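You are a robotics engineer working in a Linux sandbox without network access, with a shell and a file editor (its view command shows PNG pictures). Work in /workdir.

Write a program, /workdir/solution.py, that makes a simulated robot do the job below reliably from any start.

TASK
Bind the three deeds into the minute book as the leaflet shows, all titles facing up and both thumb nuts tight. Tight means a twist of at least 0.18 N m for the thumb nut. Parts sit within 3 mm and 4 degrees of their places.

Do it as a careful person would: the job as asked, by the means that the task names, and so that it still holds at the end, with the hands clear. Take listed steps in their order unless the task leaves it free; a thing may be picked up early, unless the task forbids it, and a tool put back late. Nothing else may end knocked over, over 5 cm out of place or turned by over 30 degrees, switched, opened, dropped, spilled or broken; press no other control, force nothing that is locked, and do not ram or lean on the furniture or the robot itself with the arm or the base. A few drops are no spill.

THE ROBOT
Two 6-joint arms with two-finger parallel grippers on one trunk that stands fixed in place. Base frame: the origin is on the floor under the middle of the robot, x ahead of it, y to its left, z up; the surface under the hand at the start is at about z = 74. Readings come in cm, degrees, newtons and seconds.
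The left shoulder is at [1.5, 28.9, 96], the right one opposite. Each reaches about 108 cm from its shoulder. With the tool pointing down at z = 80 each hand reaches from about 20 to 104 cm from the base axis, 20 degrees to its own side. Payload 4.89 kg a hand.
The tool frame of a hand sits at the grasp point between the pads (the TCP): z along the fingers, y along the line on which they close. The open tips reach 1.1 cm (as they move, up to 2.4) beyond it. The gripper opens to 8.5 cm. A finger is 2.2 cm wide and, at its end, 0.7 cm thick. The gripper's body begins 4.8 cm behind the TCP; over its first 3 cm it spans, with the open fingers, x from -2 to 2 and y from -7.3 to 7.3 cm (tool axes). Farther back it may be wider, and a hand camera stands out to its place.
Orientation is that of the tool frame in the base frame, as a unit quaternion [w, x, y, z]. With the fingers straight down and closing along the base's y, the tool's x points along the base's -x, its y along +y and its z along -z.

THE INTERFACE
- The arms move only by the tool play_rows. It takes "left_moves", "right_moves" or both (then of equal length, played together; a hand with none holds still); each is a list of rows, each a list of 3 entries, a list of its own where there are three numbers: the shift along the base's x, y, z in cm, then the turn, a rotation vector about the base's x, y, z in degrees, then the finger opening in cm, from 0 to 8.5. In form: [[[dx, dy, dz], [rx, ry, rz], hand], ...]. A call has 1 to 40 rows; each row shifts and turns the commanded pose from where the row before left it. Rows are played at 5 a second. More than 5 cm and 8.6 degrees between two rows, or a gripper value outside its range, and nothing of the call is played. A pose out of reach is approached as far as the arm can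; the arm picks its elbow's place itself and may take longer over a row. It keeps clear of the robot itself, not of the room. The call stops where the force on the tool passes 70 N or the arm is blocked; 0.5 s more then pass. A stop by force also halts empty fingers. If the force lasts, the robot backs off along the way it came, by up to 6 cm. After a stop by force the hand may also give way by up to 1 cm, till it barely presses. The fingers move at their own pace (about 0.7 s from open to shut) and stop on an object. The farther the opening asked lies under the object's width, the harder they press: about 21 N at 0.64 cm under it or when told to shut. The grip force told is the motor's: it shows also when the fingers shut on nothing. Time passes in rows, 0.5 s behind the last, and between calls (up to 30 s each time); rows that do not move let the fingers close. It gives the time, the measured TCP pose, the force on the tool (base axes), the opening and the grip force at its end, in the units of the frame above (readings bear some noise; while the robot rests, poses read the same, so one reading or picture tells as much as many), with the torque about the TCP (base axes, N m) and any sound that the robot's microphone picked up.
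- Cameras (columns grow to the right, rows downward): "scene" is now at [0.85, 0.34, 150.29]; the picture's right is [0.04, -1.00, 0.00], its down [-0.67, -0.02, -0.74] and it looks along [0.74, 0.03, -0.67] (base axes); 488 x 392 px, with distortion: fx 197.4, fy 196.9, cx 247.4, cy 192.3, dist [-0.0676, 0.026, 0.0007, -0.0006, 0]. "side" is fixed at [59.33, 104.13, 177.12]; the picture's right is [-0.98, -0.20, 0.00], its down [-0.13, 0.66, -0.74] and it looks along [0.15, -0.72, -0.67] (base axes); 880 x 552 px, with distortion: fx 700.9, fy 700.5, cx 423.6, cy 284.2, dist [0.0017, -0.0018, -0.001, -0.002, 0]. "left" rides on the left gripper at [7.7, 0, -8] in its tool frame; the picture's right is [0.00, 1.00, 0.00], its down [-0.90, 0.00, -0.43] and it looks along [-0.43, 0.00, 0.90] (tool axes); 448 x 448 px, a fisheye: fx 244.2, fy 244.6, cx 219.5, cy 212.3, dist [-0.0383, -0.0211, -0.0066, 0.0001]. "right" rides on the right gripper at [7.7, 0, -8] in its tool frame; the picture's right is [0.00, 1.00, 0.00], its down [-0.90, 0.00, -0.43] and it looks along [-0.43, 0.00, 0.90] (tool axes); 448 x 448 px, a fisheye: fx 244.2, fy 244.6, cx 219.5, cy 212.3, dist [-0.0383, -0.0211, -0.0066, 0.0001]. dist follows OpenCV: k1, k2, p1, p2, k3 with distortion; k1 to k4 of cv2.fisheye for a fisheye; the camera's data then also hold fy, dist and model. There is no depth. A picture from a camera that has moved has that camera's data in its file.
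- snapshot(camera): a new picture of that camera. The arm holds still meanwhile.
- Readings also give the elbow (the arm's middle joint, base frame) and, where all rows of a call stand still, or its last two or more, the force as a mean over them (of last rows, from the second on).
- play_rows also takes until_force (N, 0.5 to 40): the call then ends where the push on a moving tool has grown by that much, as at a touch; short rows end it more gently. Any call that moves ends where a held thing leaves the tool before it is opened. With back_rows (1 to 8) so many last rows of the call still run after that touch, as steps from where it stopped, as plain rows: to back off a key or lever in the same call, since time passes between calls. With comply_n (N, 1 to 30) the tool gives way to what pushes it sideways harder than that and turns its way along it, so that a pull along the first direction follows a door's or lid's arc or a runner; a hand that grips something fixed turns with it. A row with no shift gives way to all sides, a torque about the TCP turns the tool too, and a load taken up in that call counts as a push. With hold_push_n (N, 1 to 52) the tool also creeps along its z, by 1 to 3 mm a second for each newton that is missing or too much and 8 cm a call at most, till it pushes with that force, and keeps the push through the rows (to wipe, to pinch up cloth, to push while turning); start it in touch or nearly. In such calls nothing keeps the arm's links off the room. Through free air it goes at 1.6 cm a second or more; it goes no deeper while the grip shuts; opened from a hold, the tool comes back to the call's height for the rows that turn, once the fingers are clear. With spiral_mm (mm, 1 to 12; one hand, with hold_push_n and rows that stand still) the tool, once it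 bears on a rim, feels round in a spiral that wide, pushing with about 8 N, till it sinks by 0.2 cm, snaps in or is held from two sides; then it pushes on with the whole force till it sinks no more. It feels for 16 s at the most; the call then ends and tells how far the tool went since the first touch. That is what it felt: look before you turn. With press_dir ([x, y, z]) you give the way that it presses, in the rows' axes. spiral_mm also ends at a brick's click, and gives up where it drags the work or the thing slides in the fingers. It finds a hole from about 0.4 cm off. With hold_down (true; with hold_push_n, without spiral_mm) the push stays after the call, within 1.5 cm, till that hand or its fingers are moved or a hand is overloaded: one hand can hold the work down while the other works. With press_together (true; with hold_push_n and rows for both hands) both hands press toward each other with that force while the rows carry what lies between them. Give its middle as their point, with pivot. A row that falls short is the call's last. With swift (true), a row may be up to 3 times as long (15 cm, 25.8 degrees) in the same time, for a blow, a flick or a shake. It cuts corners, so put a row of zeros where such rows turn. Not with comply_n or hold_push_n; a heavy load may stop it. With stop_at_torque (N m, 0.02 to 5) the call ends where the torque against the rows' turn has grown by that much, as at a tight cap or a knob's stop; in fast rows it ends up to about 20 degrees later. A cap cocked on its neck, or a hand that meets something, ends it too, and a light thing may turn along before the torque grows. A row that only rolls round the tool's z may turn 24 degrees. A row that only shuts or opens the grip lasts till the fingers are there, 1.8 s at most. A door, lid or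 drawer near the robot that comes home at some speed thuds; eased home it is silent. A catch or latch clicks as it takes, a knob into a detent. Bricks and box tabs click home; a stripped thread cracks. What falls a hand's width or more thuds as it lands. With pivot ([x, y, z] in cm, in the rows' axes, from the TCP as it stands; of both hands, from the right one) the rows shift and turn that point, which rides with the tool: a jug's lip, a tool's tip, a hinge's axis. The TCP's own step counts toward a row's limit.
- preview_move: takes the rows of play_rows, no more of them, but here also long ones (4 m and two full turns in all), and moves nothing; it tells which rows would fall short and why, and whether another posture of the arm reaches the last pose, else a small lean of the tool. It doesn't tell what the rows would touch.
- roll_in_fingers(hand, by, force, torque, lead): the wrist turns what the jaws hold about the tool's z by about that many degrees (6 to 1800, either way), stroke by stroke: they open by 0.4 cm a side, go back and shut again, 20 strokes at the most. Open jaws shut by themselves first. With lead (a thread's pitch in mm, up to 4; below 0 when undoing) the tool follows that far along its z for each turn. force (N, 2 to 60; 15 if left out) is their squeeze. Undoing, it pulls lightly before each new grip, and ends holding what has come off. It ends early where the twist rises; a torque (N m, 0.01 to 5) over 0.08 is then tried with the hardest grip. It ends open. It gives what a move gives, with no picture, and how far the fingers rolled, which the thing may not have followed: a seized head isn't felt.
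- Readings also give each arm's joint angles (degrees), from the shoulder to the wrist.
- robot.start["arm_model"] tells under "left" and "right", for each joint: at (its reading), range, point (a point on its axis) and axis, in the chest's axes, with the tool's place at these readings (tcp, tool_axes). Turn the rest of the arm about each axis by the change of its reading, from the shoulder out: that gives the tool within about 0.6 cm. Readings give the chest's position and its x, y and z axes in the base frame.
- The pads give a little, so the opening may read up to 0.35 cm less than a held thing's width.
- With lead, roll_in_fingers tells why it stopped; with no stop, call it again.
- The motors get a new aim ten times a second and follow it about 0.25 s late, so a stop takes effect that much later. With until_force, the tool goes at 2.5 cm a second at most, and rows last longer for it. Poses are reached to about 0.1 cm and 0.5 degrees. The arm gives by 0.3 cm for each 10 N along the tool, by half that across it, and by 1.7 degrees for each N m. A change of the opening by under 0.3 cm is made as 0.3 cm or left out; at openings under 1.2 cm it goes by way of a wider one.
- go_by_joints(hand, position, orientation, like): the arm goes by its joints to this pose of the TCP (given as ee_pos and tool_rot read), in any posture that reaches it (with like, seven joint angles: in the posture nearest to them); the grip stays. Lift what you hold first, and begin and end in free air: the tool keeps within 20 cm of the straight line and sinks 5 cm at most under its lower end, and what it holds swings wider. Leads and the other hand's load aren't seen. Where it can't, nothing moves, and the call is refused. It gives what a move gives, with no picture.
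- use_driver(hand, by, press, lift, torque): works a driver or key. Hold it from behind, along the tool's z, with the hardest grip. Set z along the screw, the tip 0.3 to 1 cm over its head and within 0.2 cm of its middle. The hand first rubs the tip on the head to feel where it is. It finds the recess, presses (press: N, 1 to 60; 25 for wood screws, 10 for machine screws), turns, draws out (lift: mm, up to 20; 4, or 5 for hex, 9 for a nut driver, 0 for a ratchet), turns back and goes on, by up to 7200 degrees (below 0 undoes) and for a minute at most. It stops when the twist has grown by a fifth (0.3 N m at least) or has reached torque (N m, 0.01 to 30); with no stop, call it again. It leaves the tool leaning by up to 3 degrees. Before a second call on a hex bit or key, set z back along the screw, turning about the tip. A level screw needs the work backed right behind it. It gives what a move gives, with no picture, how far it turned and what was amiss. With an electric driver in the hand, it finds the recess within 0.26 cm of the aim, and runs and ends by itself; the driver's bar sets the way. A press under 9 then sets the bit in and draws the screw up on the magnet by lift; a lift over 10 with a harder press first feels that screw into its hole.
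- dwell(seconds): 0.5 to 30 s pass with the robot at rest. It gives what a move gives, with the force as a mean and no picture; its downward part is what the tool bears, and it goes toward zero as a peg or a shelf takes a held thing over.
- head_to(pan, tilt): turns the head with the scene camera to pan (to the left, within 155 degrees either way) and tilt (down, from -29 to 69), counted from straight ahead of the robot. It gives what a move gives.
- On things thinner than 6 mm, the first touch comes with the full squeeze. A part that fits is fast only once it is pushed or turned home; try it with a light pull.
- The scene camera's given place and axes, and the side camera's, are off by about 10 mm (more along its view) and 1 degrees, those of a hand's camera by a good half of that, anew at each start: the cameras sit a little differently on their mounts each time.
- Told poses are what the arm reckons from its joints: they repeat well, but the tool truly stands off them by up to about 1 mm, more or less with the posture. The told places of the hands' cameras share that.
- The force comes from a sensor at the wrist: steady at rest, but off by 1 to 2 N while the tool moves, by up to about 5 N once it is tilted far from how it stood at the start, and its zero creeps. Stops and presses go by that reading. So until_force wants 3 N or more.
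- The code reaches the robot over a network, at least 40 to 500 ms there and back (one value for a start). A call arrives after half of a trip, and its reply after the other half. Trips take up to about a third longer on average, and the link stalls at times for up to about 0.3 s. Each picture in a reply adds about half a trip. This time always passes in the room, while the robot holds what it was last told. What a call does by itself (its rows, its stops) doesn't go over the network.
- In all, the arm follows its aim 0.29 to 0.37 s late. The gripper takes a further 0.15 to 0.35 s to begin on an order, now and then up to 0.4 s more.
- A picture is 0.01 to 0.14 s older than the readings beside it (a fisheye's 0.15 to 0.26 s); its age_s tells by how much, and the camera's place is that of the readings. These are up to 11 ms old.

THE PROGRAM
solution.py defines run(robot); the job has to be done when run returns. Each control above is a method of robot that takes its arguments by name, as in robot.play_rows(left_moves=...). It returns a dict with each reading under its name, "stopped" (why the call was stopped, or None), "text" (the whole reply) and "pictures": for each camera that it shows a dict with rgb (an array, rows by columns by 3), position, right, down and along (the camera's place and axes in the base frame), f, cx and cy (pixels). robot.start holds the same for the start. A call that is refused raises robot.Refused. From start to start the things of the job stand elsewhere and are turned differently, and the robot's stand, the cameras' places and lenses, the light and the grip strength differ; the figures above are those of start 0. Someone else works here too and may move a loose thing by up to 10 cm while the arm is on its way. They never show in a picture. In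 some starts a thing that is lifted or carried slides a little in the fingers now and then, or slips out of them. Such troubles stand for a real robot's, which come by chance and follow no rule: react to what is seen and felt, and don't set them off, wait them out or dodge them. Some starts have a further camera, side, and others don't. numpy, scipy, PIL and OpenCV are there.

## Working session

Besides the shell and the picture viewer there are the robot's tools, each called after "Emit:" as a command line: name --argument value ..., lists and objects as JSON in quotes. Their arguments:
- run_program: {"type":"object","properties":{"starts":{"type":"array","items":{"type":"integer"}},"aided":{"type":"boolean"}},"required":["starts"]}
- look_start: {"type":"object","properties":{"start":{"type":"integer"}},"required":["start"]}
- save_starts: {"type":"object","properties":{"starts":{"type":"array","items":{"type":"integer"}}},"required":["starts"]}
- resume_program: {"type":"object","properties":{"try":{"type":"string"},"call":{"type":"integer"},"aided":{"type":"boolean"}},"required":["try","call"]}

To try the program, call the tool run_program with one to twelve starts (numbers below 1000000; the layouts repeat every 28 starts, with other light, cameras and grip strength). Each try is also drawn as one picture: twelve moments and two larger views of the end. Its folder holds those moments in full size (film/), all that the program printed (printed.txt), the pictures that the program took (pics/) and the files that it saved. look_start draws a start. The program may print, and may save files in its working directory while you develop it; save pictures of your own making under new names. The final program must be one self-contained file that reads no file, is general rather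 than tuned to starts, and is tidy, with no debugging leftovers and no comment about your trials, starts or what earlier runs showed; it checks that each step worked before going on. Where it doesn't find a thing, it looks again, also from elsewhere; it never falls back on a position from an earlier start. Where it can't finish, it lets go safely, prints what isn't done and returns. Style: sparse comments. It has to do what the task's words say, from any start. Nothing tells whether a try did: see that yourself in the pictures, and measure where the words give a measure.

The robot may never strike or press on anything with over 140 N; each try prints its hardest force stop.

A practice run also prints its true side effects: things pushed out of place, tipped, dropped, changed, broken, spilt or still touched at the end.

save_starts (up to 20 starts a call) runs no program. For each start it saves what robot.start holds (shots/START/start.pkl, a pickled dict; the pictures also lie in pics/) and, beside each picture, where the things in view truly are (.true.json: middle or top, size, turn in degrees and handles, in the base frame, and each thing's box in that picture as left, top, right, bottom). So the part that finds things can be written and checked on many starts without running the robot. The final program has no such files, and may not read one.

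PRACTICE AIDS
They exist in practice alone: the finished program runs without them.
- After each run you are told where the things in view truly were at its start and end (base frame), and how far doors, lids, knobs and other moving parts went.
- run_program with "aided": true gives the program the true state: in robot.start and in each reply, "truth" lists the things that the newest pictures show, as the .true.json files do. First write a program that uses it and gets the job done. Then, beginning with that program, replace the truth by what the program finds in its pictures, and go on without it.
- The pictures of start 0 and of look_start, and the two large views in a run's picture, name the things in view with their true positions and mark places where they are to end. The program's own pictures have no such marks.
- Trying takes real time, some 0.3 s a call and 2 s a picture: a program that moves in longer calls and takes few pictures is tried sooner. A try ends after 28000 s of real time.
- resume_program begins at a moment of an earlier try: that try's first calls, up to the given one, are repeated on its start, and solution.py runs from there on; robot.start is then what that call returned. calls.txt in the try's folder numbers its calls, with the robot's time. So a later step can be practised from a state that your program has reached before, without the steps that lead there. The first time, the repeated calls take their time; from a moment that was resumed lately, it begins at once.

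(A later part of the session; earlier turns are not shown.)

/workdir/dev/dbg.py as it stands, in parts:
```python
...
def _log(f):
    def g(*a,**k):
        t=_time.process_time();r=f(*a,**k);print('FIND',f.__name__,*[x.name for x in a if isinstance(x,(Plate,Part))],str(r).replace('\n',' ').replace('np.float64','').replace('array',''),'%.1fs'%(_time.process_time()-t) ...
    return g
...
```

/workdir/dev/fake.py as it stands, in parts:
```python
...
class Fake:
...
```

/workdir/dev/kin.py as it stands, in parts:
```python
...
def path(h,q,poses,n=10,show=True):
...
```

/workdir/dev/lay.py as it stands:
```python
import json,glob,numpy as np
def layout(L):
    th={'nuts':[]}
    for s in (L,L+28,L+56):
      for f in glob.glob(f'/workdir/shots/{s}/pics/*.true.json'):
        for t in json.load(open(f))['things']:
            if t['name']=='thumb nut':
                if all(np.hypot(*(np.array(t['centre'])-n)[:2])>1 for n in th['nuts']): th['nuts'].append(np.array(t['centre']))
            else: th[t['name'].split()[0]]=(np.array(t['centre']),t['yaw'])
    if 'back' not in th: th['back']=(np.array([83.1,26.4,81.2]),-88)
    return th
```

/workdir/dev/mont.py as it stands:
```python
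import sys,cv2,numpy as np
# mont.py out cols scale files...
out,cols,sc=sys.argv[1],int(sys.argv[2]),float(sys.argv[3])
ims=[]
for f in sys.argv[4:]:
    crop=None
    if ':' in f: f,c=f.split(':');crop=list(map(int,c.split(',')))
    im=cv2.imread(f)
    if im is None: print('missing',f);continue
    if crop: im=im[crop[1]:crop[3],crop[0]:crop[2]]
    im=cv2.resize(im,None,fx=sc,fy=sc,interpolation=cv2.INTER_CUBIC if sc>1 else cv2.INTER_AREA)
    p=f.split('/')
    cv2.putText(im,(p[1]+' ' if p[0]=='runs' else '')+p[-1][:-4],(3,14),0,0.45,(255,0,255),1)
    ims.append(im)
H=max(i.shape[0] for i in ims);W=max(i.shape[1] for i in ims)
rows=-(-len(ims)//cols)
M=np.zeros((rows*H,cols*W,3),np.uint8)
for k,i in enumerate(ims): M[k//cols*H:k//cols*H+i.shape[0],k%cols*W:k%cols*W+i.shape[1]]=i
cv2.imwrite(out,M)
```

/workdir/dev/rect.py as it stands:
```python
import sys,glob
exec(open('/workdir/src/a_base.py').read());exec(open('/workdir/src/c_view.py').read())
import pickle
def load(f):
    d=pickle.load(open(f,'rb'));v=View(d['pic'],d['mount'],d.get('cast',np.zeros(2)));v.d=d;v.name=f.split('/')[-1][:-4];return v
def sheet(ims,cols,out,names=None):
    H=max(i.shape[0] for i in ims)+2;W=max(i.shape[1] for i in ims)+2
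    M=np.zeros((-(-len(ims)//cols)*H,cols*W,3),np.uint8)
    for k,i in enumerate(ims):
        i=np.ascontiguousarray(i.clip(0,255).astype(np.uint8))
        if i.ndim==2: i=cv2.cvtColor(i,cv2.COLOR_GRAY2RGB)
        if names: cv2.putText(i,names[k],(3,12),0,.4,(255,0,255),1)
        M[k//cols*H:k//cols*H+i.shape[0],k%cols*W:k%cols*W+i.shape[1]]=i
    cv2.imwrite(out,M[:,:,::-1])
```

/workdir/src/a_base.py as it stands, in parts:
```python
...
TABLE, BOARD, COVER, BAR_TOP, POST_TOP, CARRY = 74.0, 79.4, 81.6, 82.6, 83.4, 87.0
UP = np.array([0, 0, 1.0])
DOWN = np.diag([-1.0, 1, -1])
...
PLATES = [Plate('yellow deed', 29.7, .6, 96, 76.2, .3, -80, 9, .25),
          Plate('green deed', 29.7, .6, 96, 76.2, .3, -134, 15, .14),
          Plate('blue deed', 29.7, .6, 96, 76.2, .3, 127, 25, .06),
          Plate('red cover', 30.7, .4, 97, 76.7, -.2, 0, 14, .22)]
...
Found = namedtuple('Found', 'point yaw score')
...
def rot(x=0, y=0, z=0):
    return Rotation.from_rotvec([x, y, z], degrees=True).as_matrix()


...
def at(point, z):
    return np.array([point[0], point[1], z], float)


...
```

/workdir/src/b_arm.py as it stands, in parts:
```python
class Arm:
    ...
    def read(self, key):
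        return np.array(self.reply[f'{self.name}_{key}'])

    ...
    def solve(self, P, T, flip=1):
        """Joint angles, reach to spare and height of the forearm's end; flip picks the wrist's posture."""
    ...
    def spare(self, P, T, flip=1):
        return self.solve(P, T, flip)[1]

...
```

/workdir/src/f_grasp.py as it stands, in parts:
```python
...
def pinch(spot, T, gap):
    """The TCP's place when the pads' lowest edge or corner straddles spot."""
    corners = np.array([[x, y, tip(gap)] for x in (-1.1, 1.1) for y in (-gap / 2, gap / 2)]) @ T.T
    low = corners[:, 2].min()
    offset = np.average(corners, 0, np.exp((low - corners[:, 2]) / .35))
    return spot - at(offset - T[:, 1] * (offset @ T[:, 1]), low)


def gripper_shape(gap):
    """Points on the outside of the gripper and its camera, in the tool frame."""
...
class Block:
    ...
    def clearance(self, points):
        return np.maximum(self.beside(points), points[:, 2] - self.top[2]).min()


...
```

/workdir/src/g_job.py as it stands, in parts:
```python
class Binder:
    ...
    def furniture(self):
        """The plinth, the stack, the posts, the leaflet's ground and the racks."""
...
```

```bash
cd /workdir && cat > dev/t16.py <<'EOF'
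import sys;sys.argv=['x'];src=open('/workdir/dev/fake.py').read();exec(src[:src.index('V=len')])
for L,i in((1,1),(15,1),(25,1),(18,0),(26,0),(10,1)):
    F=Fake(L);j=Binder(F);j.book,j.yaw,j.B=F.book,F.yaw,rot(z=F.yaw)
    for p,a in zip(PLATES,'right left right left'.split()): j.racks.setdefault(a,{})[p.name]=Found(*F.obj[p.name][:2],1)
    c=F.obj['nut%d'%i][0];bl=j.furniture();out=[]
    for arm in j.arms:
      for tw in range(-180,180,15):
        for lean in (0,10,20,30,42,-10,-20,-30,-42):
          for roll in range(-20,21,5):
            T=rot(z=tw)@rot(y=-lean)@rot(x=roll)@DOWN;P=pinch(c+.35*UP,T,3.3);q,sp,_=arm.solve(P,T)
            if sp<.8: continue
            room=min(b.clearance(P+gripper_shape(3.3)@T.T) for b in bl)
            if room>.2: out.append((abs(roll),-round(room,2),arm.name,tw,lean,roll,round(sp,1),round(arm.spare(at(P,CARRY+2.5),T),1),q[5:].round()))
    print(L,len(out));[print('   ',o) for o in sorted(out,key=lambda o:o[:2])[:7]]
EOF
python3 dev/t16.py | sed 's/np.float64//g'
python3 - <<'EOF'
import cv2,json,numpy as np,sys,pickle
sys.path.insert(0,'/workdir/dev');from lay import layout
exec(open('/workdir/dev/rect.py').read())
ims=[];names=[]
for L in (2,9,13,15,22,27,17,26,4,11):
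    p=pickle.load(open(f'/workdir/shots/{L}/start.pkl','rb'))['pictures']['scene']
    th=layout(L);c,y=th['back'];B=rot(z=(y+180)%180-90)
    a,b=np.mgrid[0:-30:-.1,25:-25:-.1];pts=at(c,74)+a[...,None]*B[:,0]+b[...,None]*B[:,1]
    cam=(pts-p['position'])@np.c_[p['right'],p['down'],p['along']]
    uv=cv2.projectPoints(cam.reshape(-1,3),np.zeros(3),np.zeros(3),np.array([[p['f'],0,p['cx']],[0,p['fy'],p['cy']],[0,0,1.]]),np.array(p['dist']))[0].reshape(*a.shape,2).astype(np.float32)
    im=cv2.remap(p['rgb'],uv[...,0],uv[...,1],cv2.INTER_CUBIC)
    for k in (150,200,250): im[k,::5]=(255,0,0)
    ims.append(im);names.append(str(L))
sheet(ims,4,'/workdir/w/edge.png',names)
EOF
```

```text
1 0
15 73
    (0, (-1.04), 'right', -90, -10, 0, (6.7), (4.9), array([ 80., 102.]))
    (0, (-1.04), 'right', 90, 10, 0, (6.7), (4.9), array([ 80., -78.]))
    (0, (-0.73), 'right', -90, 0, 0, (5.1), (3.3), array([ 90., 105.]))
    (0, (-0.73), 'right', 90, 0, 0, (5.1), (3.3), array([ 90., -75.]))
    (0, (-0.43), 'right', 90, -10, 0, (3.4), (1.5), array([100., -72.]))
    (0, (-0.42), 'right', -90, -20, 0, (8.2), (6.6), array([ 70., 100.]))
    (0, (-0.3), 'right', -90, 10, 0, (3.4), (1.5), array([100., 108.]))
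25 189
    (0, (-0.83), 'right', -90, -30, 0, (17.4), (15.8), array([60., 89.]))
    (0, (-0.81), 'right', -90, -20, 0, (16.5), (14.6), array([70., 92.]))
    (0, (-0.8), 'right', -90, -10, 0, (15.4), (13.4), array([80., 96.]))
    (0, (-0.8), 'right', 90, 10, 0, (15.4), (13.4), array([ 80., -84.]))
    (0, (-0.72), 'right', -105, -30, 0, (20.4), (19.1), array([ 61., 107.]))
    (0, (-0.69), 'right', -105, -20, 0, (18.5), (16.8), array([ 71., 109.]))
    (0, (-0.57), 'right', -105, -10, 0, (16.4), (14.4), array([ 81., 111.]))
18 177
    (0, (-2.03), 'left', -90, 0, 0, (5.3), (3.4), array([  90., -101.]))
    (0, (-1.99), 'left', 90, 0, 0, (5.3), (3.4), array([90., 79.]))
    (0, (-1.69), 'left', -75, 10, 0, (6.1), (4.3), array([ 80., -89.]))
    (0, (-1.69), 'left', 105, -10, 0, (6.1), (4.3), array([80., 91.]))
    (0, (-1.56), 'left', -90, 10, 0, (5.0), (3.1), array([  80., -104.]))
    (0, (-1.56), 'left', 90, -10, 0, (5.0), (3.1), array([80., 76.]))
    (0, (-1.49), 'left', -90, -10, 0, (5.4), (3.6), array([100., -99.]))
26 177
    (0, (-2.2), 'left', 90, -10, 0, (8.5), (6.6), array([80., 89.]))
    (0, (-1.9), 'left', -90, 10, 0, (8.5), (6.6), array([ 80., -91.]))
    (0, (-1.75), 'left', -90, 0, 0, (7.8), (5.9), array([ 90., -88.]))
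    (0, (-1.75), 'left', 90, 0, 0, (7.8), (5.9), array([90., 92.]))
    (0, (-1.52), 'left', 90, -20, 0, (9.1), (7.3), array([70., 86.]))
    (0, (-1.51), 'left', -105, 0, 0, (7.8), (5.9), array([  90., -103.]))
    (0, (-1.51), 'left', 75, 0, 0, (7.8), (5.9), array([90., 77.]))
10 143
    (0, (-1.65), 'left', -90, -10, 0, (1.1), (-0.7), array([ 99., -71.]))
    (0, (-1.65), 'left', 90, 10, 0, (1.1), (-0.7), array([ 99., 109.]))
    (0, (-1.65), 'right', -90, -10, 0, (1.2), (-0.5), array([ 81., 109.]))
    (0, (-1.65), 'right', 90, 10, 0, (1.2), (-0.5), array([ 81., -71.]))
    (0, (-1.27), 'left', -90, 0, 0, (2.9), (1.1), array([ 90., -74.]))
    (0, (-1.27), 'left', 90, 0, 0, (2.9), (1.1), array([ 90., 106.]))
    (0, (-1.06), 'right', -90, -20, 0, (3.1), (1.6), array([ 71., 107.]))
```

View /workdir/w/edge.png

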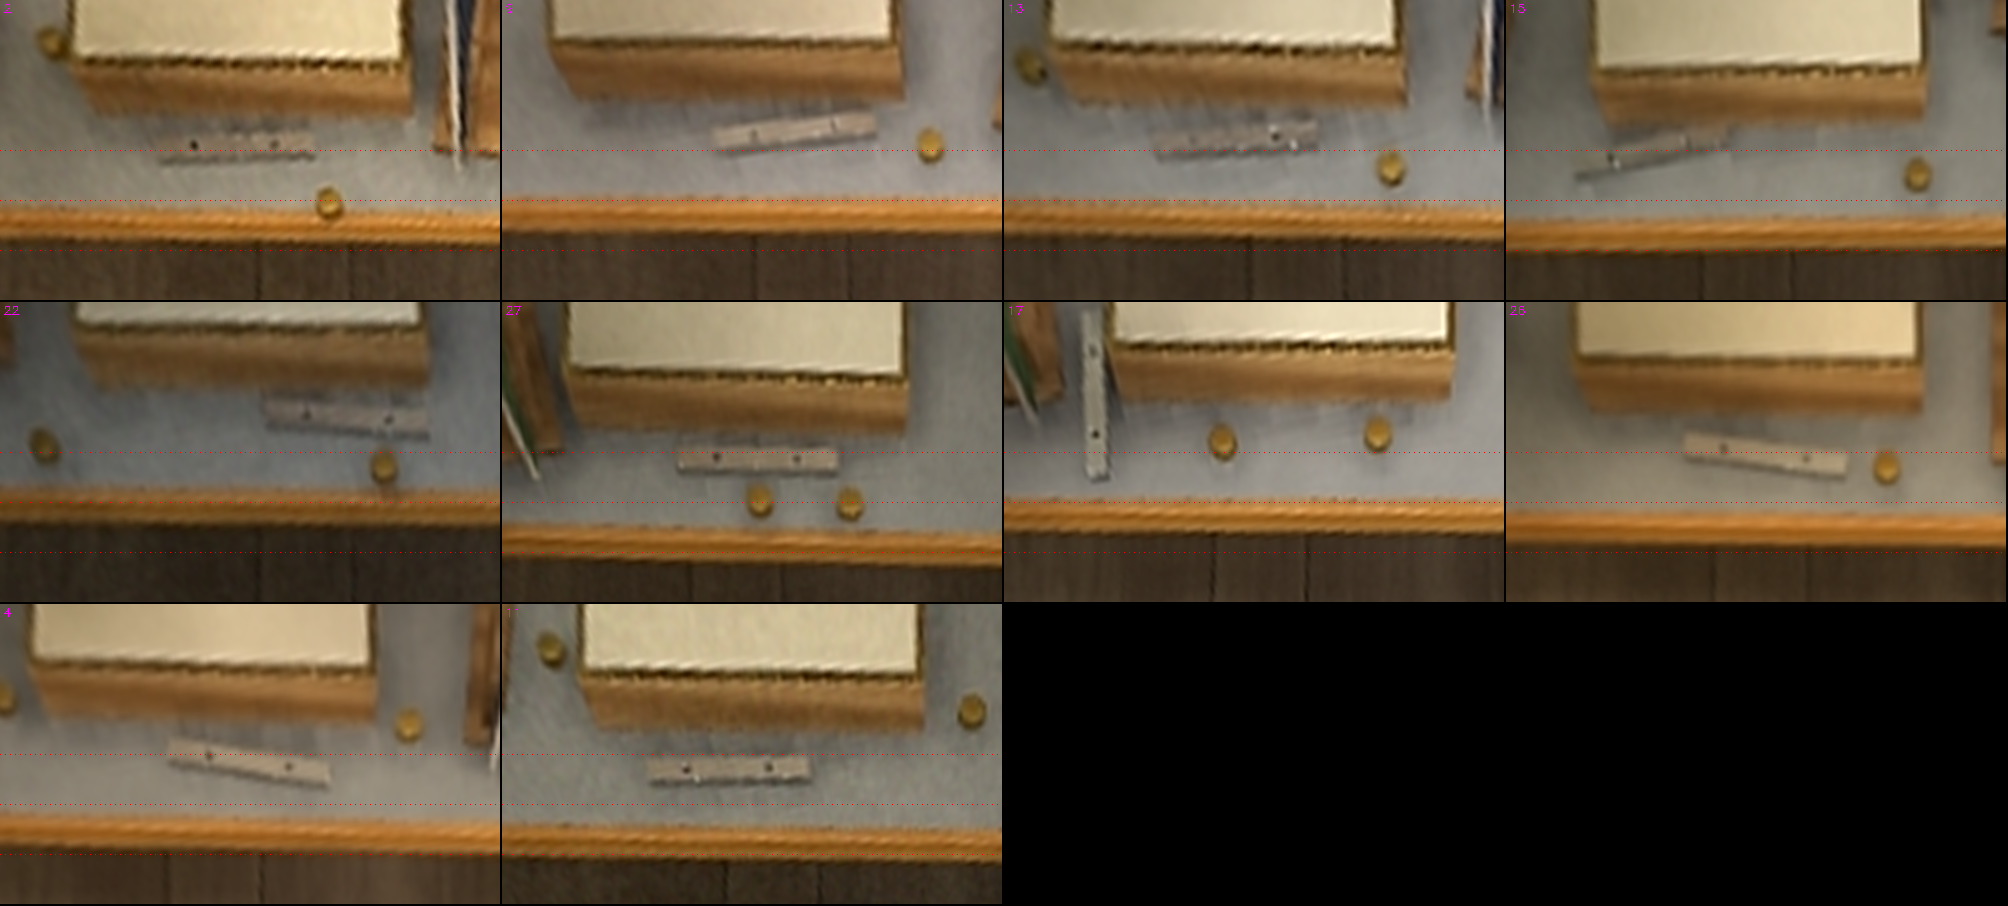

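```bash
cd /workdir && cat > dev/t16.py <<'EOF'
import sys;sys.argv=['x'];src=open('/workdir/dev/fake.py').read();exec(src[:src.index('V=len')])
for L,i in((1,1),):
    F=Fake(L);j=Binder(F);j.book,j.yaw,j.B=F.book,F.yaw,rot(z=F.yaw)
    for p,a in zip(PLATES,'right left right left'.split()): j.racks.setdefault(a,{})[p.name]=Found(*F.obj[p.name][:2],1)
    c=F.obj['nut%d'%i][0];bl=j.furniture();print(c,F.book,F.yaw)
    for gap,z in ((3.1,.2),(0,1.6)):
     out=[]
     for arm in j.arms:
      for tw in range(-180,180,10):
        for lean in (0,10,20,30,42,-10,-20,-30,-42):
          for roll in range(-30,31,5):
            T=rot(z=tw)@rot(y=-lean)@rot(x=roll)@DOWN;P=pinch(c+z*UP,T,gap);q,sp,_=arm.solve(P,T)
            if sp<0: continue
            cl=[b.clearance(P+gripper_shape(gap)@T.T) for b in bl];room=min(cl)
            if room>-.1: out.append((abs(roll),-round(room,2),arm.name,tw,lean,roll,round(sp,1),round(arm.spare(at(P,CARRY+2.5),T),1),q[5:].round(),np.argmin(cl)))
     print(L,len(out))
     for r in range(0,31,5): [print('   ',o) for o in sorted([o for o in out if o[0]==r],key=lambda o:o[:2])[:3]]
EOF
python3 dev/t16.py | sed 's/np.float64//g'; python3 dev/mont.py w/m.png 2 1.6 shots/1/pics/*scene.png shots/1/pics/*left.png; ls shots/1/pics shots/29/pics shots/57/pics; grep -h -A12 '"thumb nut"' shots/1/pics/*.true.json | tr -d ' \n' | head -c 900
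```

```text
[91.   1.9 74. ] [83.2 19.9 79.4] 1.0
1 50
    (0, (0.03), 'right', -90, -30, 0, (2.0), (0.9), array([ 61., 104.]), np.int64(0))
    (0, (0.06), 'right', -90, -20, 0, (0.4), (-1.0), array([ 71., 105.]), np.int64(0))
    (5, (-0.04), 'right', -90, -10, 5, (0.7), (-0.8), array([ 82., 108.]), np.int64(0))
    (5, (-0.04), 'right', 90, 10, -5, (0.7), (-0.8), array([ 82., -72.]), np.int64(0))
    (5, (-0.02), 'left', -80, 0, 5, (0.4), (-1.2), array([ 92., -62.]), np.int64(0))
    (10, (-0.08), 'left', -80, 0, 10, (2.3), (0.8), array([ 95., -62.]), np.int64(0))
    (10, (-0.08), 'left', 100, 0, -10, (2.3), (0.8), array([ 95., 118.]), np.int64(0))
    (10, (-0.08), 'right', -80, 0, 10, (1.2), (-0.3), array([ 92., 100.]), np.int64(0))
    (15, (-0.14), 'left', -80, 0, 15, (4.0), (2.6), array([ 97., -62.]), np.int64(0))
    (15, (-0.14), 'left', 100, 0, -15, (4.0), (2.6), array([ 97., 118.]), np.int64(0))
    (15, (-0.14), 'right', -80, 0, 15, (3.2), (1.9), array([ 93., 100.]), np.int64(0))
    (20, (-0.2), 'left', -80, 0, 20, (5.5), (4.4), array([100., -62.]), np.int64(0))
    (20, (-0.2), 'left', 100, 0, -20, (5.5), (4.4), array([100., 118.]), np.int64(0))
    (20, (-0.2), 'right', -80, 0, 20, (5.1), (4.0), array([ 93., 100.]), np.int64(0))
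    (25, (-0.1), 'left', -70, 0, 25, (5.7), (4.7), array([106., -51.]), np.int64(0))
    (25, (-0.1), 'left', 110, 0, -25, (5.7), (4.7), array([106., 129.]), np.int64(0))
    (25, (-0.1), 'right', -70, 0, 25, (7.2), (6.4), array([90., 89.]), np.int64(0))
    (30, (-0.13), 'left', -70, 0, 30, (6.7), (6.0), array([110., -52.]), np.int64(0))
    (30, (-0.13), 'left', 110, 0, -30, (6.7), (6.0), array([110., 128.]), np.int64(0))
    (30, (-0.13), 'right', -70, 0, 30, (8.8), (8.3), array([90., 89.]), np.int64(0))
1 535
    (0, (-0.21), 'right', -90, -42, 0, (3.5), (2.8), array([ 49., 102.]), np.int64(0))
    (0, (-0.17), 'left', -150, -42, 0, (6.1), (5.9), array([ 124., -133.]), np.int64(4))
    (0, (-0.17), 'left', -140, -42, 0, (3.8), (3.5), array([ 128., -120.]), np.int64(4))
    (5, (-0.56), 'left', -90, 0, 5, (0.6), (-1.0), array([ 92., -73.]), np.int64(1))
    (5, (-0.56), 'left', 90, 0, -5, (0.6), (-1.0), array([ 92., 107.]), np.int64(1))
    (5, (-0.26), 'left', -80, 0, 5, (0.4), (-1.2), array([ 92., -62.]), np.int64(1))
    (10, (-0.47), 'left', -90, 0, 10, (2.6), (1.2), array([ 93., -72.]), np.int64(0))
    (10, (-0.47), 'left', 90, 0, -10, (2.6), (1.2), array([ 93., 108.]), np.int64(0))
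    (10, (-0.47), 'right', -90, 0, 10, (0.9), (-0.5), array([ 93., 110.]), np.int64(0))
    (15, (-0.6), 'right', -170, -10, -15, (2.4), (1.1), array([  76., -175.]), np.int64(1))
    (15, (-0.6), 'right', 10, 10, 15, (2.4), (1.1), array([76.,  5.]), np.int64(1))
    (15, (-0.54), 'right', -180, -10, -15, (3.3), (2.0), array([  78., -164.]), np.int64(1))
    (20, (-0.56), 'right', 0, 0, 20, (0.7), (-0.7), array([71., 15.]), np.int64(4))
    (20, (-0.54), 'right', -180, 0, -20, (0.7), (-0.7), array([  71., -165.]), np.int64(3))
    (20, (-0.51), 'left', -80, 0, 20, (5.5), (4.4), array([100., -62.]), np.int64(1))
    (25, (-0.53), 'left', -70, 0, 25, (5.7), (4.8), array([106., -51.]), np.int64(1))
    (25, (-0.53), 'left', 110, 0, -25, (5.7), (4.8), array([106., 129.]), np.int64(1))
    (25, (-0.53), 'right', -70, 0, 25, (7.3), (6.5), array([90., 89.]), np.int64(1))
    (30, (-0.57), 'left', -70, 0, 30, (6.8), (6.1), array([110., -51.]), np.int64(0))
    (30, (-0.57), 'left', 110, 0, -30, (6.8), (6.1), array([110., 129.]), np.int64(0))
    (30, (-0.57), 'right', -70, 0, 30, (8.9), (8.4), array([90., 89.]), np.int64(0))
shots/1/pics:
000_left.json
000_left.png
000_left.true.json
000_right.json
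000_right.png
000_right.true.json
000_scene.json
000_scene.png
000_scene.true.json
000_side.json
000_side.png
000_side.true.json

shots/29/pics:
000_left.json
000_left.png
000_left.true.json
000_right.json
000_right.png
000_right.true.json
000_scene.json
000_scene.png
000_scene.true.json
000_side.json
000_side.png
000_side.true.json

shots/57/pics:
000_left.json
000_left.png
000_left.true.json
000_right.json
000_right.png
000_right.true.json
000_scene.json
000_scene.png
000_scene.true.json
000_side.json
000_side.png
000_side.true.json
{"time_s":0.0,"things":[{"name":"yellowpuncheddeed","centre":[83.1,-16.9,85.5],"size":[29.7,21.0,0.6],"yaw":-3.0,"tilt":90,"foot_top_z":[75.0,96.0],"box":[-11,201,66,339]},{"name":"greenpuncheddeed","centre":[81.1,47.9,85.5],"size":[29.7,21.0,0.6],"yaw":-172.0,"tilt":90,"foot_top_z":[75.0,96.0],"box":[323,190,395,317]},{"name":"bluepuncheddeed","centre":[83.5,-7.9,85.5],"size":[29.7,21.0,0.6],"yaw":-3.0,"tilt":90,"foot_top_z":[75.0,96.0],"box":[12,201,95,332]},{"name":"redbookcover","centre":[79.8,56.9,86.0],"size":[30.7,22.0,0.4],"yaw":-172.0,"tilt":90,"foot_top_z":[75.0,97.0],"box":[354,183,436,329]},{"name":"clampbar","centre":[66.1,20.5,74.5],"size":[16.0,2.0,1.0],"yaw":109.0,"tilt":0,"foot_top_z":[74.0,75.0],"box":[159,166,246,204]},{"name":"thumbnut","centre":[71.5,39.9,74.8],"size":[2.5,2.5,1.6],"yaw":42.0,"tilt":0,"foot_top_z":[74.0,75.6],"box":[295,206,308,220]},{"name":"deedhol
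```

Emit:
look_start --start 1

```text
time: 0.0
left_ee_pos: [59.03, 24.24, 108.17]
left_tool_rot: [0.0, 0.0, 1.0, 0.0]
left_contact_force: [0.0, 0.0, 0.0]
left_torque: [0.0, 0.0, 0.0]
left_finger_gap: 8.53
left_grip_force: 0.0
left_joint angles: [4.6, 7.5, 0.0, 91.0, 98.4, 90.0, 4.6]
left_elbow: [11.5, 40.9, 138.09]
right_ee_pos: [64.46, -21.47, 103.98]
right_tool_rot: [0.0, 0.0, 1.0, 0.0]
right_contact_force: [0.0, 0.0, 0.0]
right_torque: [0.0, 0.0, 0.0]
right_finger_gap: 8.53
right_grip_force: 0.0
right_joint angles: [6.9, 16.7, 0.0, 85.8, 102.5, 90.0, 6.9]
right_elbow: [18.09, -39.8, 136.69]
chest position: [-0.01, 0.01, 96.01]
chest axes: [[1.0, -0.0002, 0.0], [0.0002, 1.0, 0.0], [0.0, 0.0, 1.0]]
head pan, tilt: [19.8, 35.6]
pictures: runs/024_start1/pics/000_scene.png, runs/024_start1/pics/000_right.png, runs/024_start1/pics/000_left.png, runs/024_start1/pics/000_side.png
```

```bash
cd /workdir && python3 - <<'EOF'
import json,glob
for s in (1,29,57):
    for f in glob.glob(f'shots/{s}/pics/*.true.json'):
        print(f,[(t['centre'],t['box']) for t in json.load(open(f))['things'] if 'nut' in t['name'] or 'back' in t['name']])
EOF
```

```text
shots/1/pics/000_side.true.json [([71.5, 39.9, 74.8], [389, 440, 399, 461]), ([83.2, 19.9, 81.2], [299, 253, 525, 405])]
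shots/1/pics/000_scene.true.json [([71.5, 39.9, 74.8], [218, 224, 223, 229]), ([83.2, 19.9, 81.2], [229, 197, 298, 237])]
shots/1/pics/000_right.true.json [([71.5, 39.9, 74.8], [445, 198, 452, 207]), ([83.2, 19.9, 81.2], [356, 212, 450, 313])]
shots/1/pics/000_left.true.json [([71.5, 39.9, 74.8], [295, 206, 308, 220]), ([83.2, 19.9, 81.2], [115, 225, 283, 320])]Traceback (most recent call last):
  File "<stdin>", line 4, in <module>
KeyError: 'box'
```

View /workdir/runs/024_start1/pics/000_side.png

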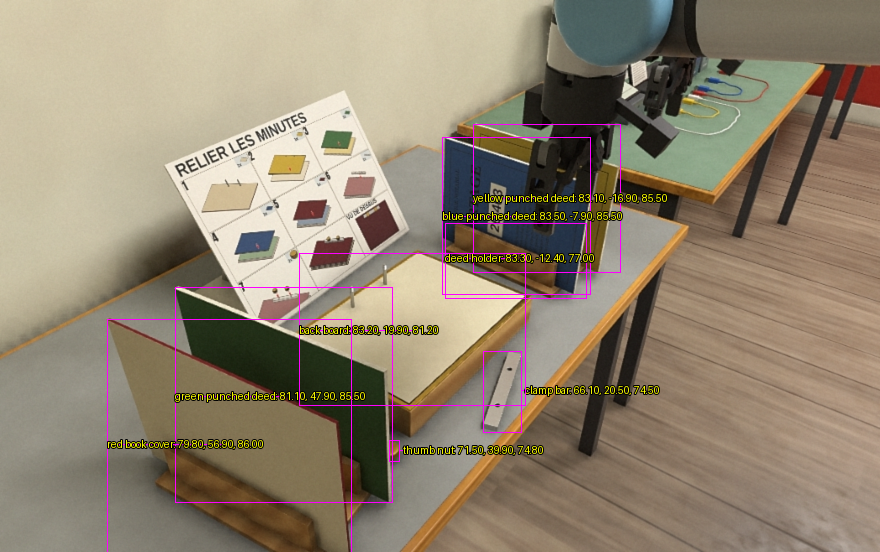

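```bash
cd /workdir && python3 - <<'EOF'
import json,glob
for s in (1,29,57):
    for f in glob.glob(f'shots/{s}/pics/*.true.json'):
        print(f,[t for t in json.load(open(f))['things'] if 'nut' in t['name'] or 'back' in t['name']])
EOF
python3 dev/mont.py w/m.png 2 2 shots/29/pics/000_right.png shots/57/pics/000_right.png
```

```text
shots/1/pics/000_side.true.json [{'name': 'thumb nut', 'centre': [71.5, 39.9, 74.8], 'size': [2.5, 2.5, 1.6], 'yaw': 42.0, 'tilt': 0, 'foot_top_z': [74.0, 75.6], 'box': [389, 440, 399, 461]}, {'name': 'back board', 'centre': [83.2, 19.9, 81.2], 'size': [30.7, 22.0, 4.4], 'yaw': -89.0, 'tilt': 0, 'foot_top_z': [79.0, 83.4], 'box': [299, 253, 525, 405]}]
shots/1/pics/000_scene.true.json [{'name': 'thumb nut', 'centre': [71.5, 39.9, 74.8], 'size': [2.5, 2.5, 1.6], 'yaw': 42.0, 'tilt': 0, 'foot_top_z': [74.0, 75.6], 'box': [218, 224, 223, 229]}, {'name': 'back board', 'centre': [83.2, 19.9, 81.2], 'size': [30.7, 22.0, 4.4], 'yaw': -89.0, 'tilt': 0, 'foot_top_z': [79.0, 83.4], 'box': [229, 197, 298, 237]}]
shots/1/pics/000_right.true.json [{'name': 'thumb nut', 'centre': [71.5, 39.9, 74.8], 'size': [2.5, 2.5, 1.6], 'yaw': 42.0, 'tilt': 0, 'foot_top_z': [74.0, 75.6], 'box': [445, 198, 452, 207]}, {'name': 'back board', 'centre': [83.2, 19.9, 81.2], 'size': [30.7, 22.0, 4.4], 'yaw': -89.0, 'tilt': 0, 'foot_top_z': [79.0, 83.4], 'box': [356, 212, 450, 313]}]
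shots/1/pics/000_left.true.json [{'name': 'thumb nut', 'centre': [71.5, 39.9, 74.8], 'size': [2.5, 2.5, 1.6], 'yaw': 42.0, 'tilt': 0, 'foot_top_z': [74.0, 75.6], 'box': [295, 206, 308, 220]}, {'name': 'back board', 'centre': [83.2, 19.9, 81.2], 'size': [30.7, 22.0, 4.4], 'yaw': -89.0, 'tilt': 0, 'foot_top_z': [79.0, 83.4], 'box': [115, 225, 283, 320]}]
shots/29/pics/000_side.true.json [{'name': 'thumb nut', 'centre': [71.5, 39.9, 74.8], 'size': [2.5, 2.5, 1.6], 'yaw': 42.0, 'tilt': 0, 'foot_top_z': [74.0, 75.6], 'box': [400, 421, 408, 438]}, {'name': 'thumb nut', 'centre': [91.0, 1.9, 74.8], 'size': [2.5, 2.5, 1.6], 'yaw': 10.0, 'tilt': 0, 'foot_top_z': [74.0, 75.6]}, {'name': 'back board', 'centre': [83.2, 19.9, 81.2], 'size': [30.7, 22.0, 4.4], 'yaw': -89.0, 'tilt': 0, 'foot_top_z': [79.0, 83.4], 'box': [319, 240, 502, 395]}]
shots/29/pics/000_scene.true.json [{'name': 'thumb nut', 'centre': [71.5, 39.9, 74.8], 'size': [2.5, 2.5, 1.6], 'yaw': 42.0, 'tilt': 0, 'foot_top_z': [74.0, 75.6], 'box': [207, 189, 213, 194]}, {'name': 'thumb nut', 'centre': [91.0, 1.9, 74.8], 'size': [2.5, 2.5, 1.6], 'yaw': 10.0, 'tilt': 0, 'foot_top_z': [74.0, 75.6], 'box': [295, 177, 300, 182]}, {'name': 'back board', 'centre': [83.2, 19.9, 81.2], 'size': [30.7, 22.0, 4.4], 'yaw': -89.0, 'tilt': 0, 'foot_top_z': [79.0, 83.4], 'box': [220, 159, 294, 198]}]
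shots/29/pics/000_right.true.json [{'name': 'thumb nut', 'centre': [71.5, 39.9, 74.8], 'size': [2.5, 2.5, 1.6], 'yaw': 42.0, 'tilt': 0, 'foot_top_z': [74.0, 75.6], 'box': [428, 211, 435, 220]}, {'name': 'thumb nut', 'centre': [91.0, 1.9, 74.8], 'size': [2.5, 2.5, 1.6], 'yaw': 10.0, 'tilt': 0, 'foot_top_z': [74.0, 75.6]}, {'name': 'back board', 'centre': [83.2, 19.9, 81.2], 'size': [30.7, 22.0, 4.4], 'yaw': -89.0, 'tilt': 0, 'foot_top_z': [79.0, 83.4], 'box': [344, 223, 432, 306]}]
shots/29/pics/000_left.true.json [{'name': 'thumb nut', 'centre': [71.5, 39.9, 74.8], 'size': [2.5, 2.5, 1.6], 'yaw': 42.0, 'tilt': 0, 'foot_top_z': [74.0, 75.6], 'box': [308, 245, 323, 259]}, {'name': 'thumb nut', 'centre': [91.0, 1.9, 74.8], 'size': [2.5, 2.5, 1.6], 'yaw': 10.0, 'tilt': 0, 'foot_top_z': [74.0, 75.6]}, {'name': 'back board', 'centre': [83.2, 19.9, 81.2], 'size': [30.7, 22.0, 4.4], 'yaw': -89.0, 'tilt': 0, 'foot_top_z': [79.0, 83.4], 'box': [140, 267, 299, 346]}]
shots/57/pics/000_side.true.json [{'name': 'thumb nut', 'centre': [71.5, 39.9, 74.8], 'size': [2.5, 2.5, 1.6], 'yaw': 42.0, 'tilt': 0, 'foot_top_z': [74.0, 75.6], 'box': [347, 256, 361, 268]}, {'name': 'thumb nut', 'centre': [91.0, 1.9, 74.8], 'size': [2.5, 2.5, 1.6], 'yaw': 10.0, 'tilt': 0, 'foot_top_z': [74.0, 75.6], 'box': [516, 366, 531, 380]}]
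shots/57/pics/000_scene.true.json [{'name': 'thumb nut', 'centre': [71.5, 39.9, 74.8], 'size': [2.5, 2.5, 1.6], 'yaw': 42.0, 'tilt': 0, 'foot_top_z': [74.0, 75.6], 'box': [204, 220, 210, 226]}, {'name': 'thumb nut', 'centre': [91.0, 1.9, 74.8], 'size': [2.5, 2.5, 1.6], 'yaw': 10.0, 'tilt': 0, 'foot_top_z': [74.0, 75.6], 'box': [294, 206, 299, 211]}]
shots/57/pics/000_right.true.json [{'name': 'thumb nut', 'centre': [71.5, 39.9, 74.8], 'size': [2.5, 2.5, 1.6], 'yaw': 42.0, 'tilt': 0, 'foot_top_z': [74.0, 75.6], 'box': [432, 197, 438, 206]}, {'name': 'thumb nut', 'centre': [91.0, 1.9, 74.8], 'size': [2.5, 2.5, 1.6], 'yaw': 10.0, 'tilt': 0, 'foot_top_z': [74.0, 75.6]}]
shots/57/pics/000_left.true.json [{'name': 'thumb nut', 'centre': [71.5, 39.9, 74.8], 'size': [2.5, 2.5, 1.6], 'yaw': 42.0, 'tilt': 0, 'foot_top_z': [74.0, 75.6]}, {'name': 'thumb nut', 'centre': [91.0, 1.9, 74.8], 'size': [2.5, 2.5, 1.6], 'yaw': 10.0, 'tilt': 0, 'foot_top_z': [74.0, 75.6]}]
```

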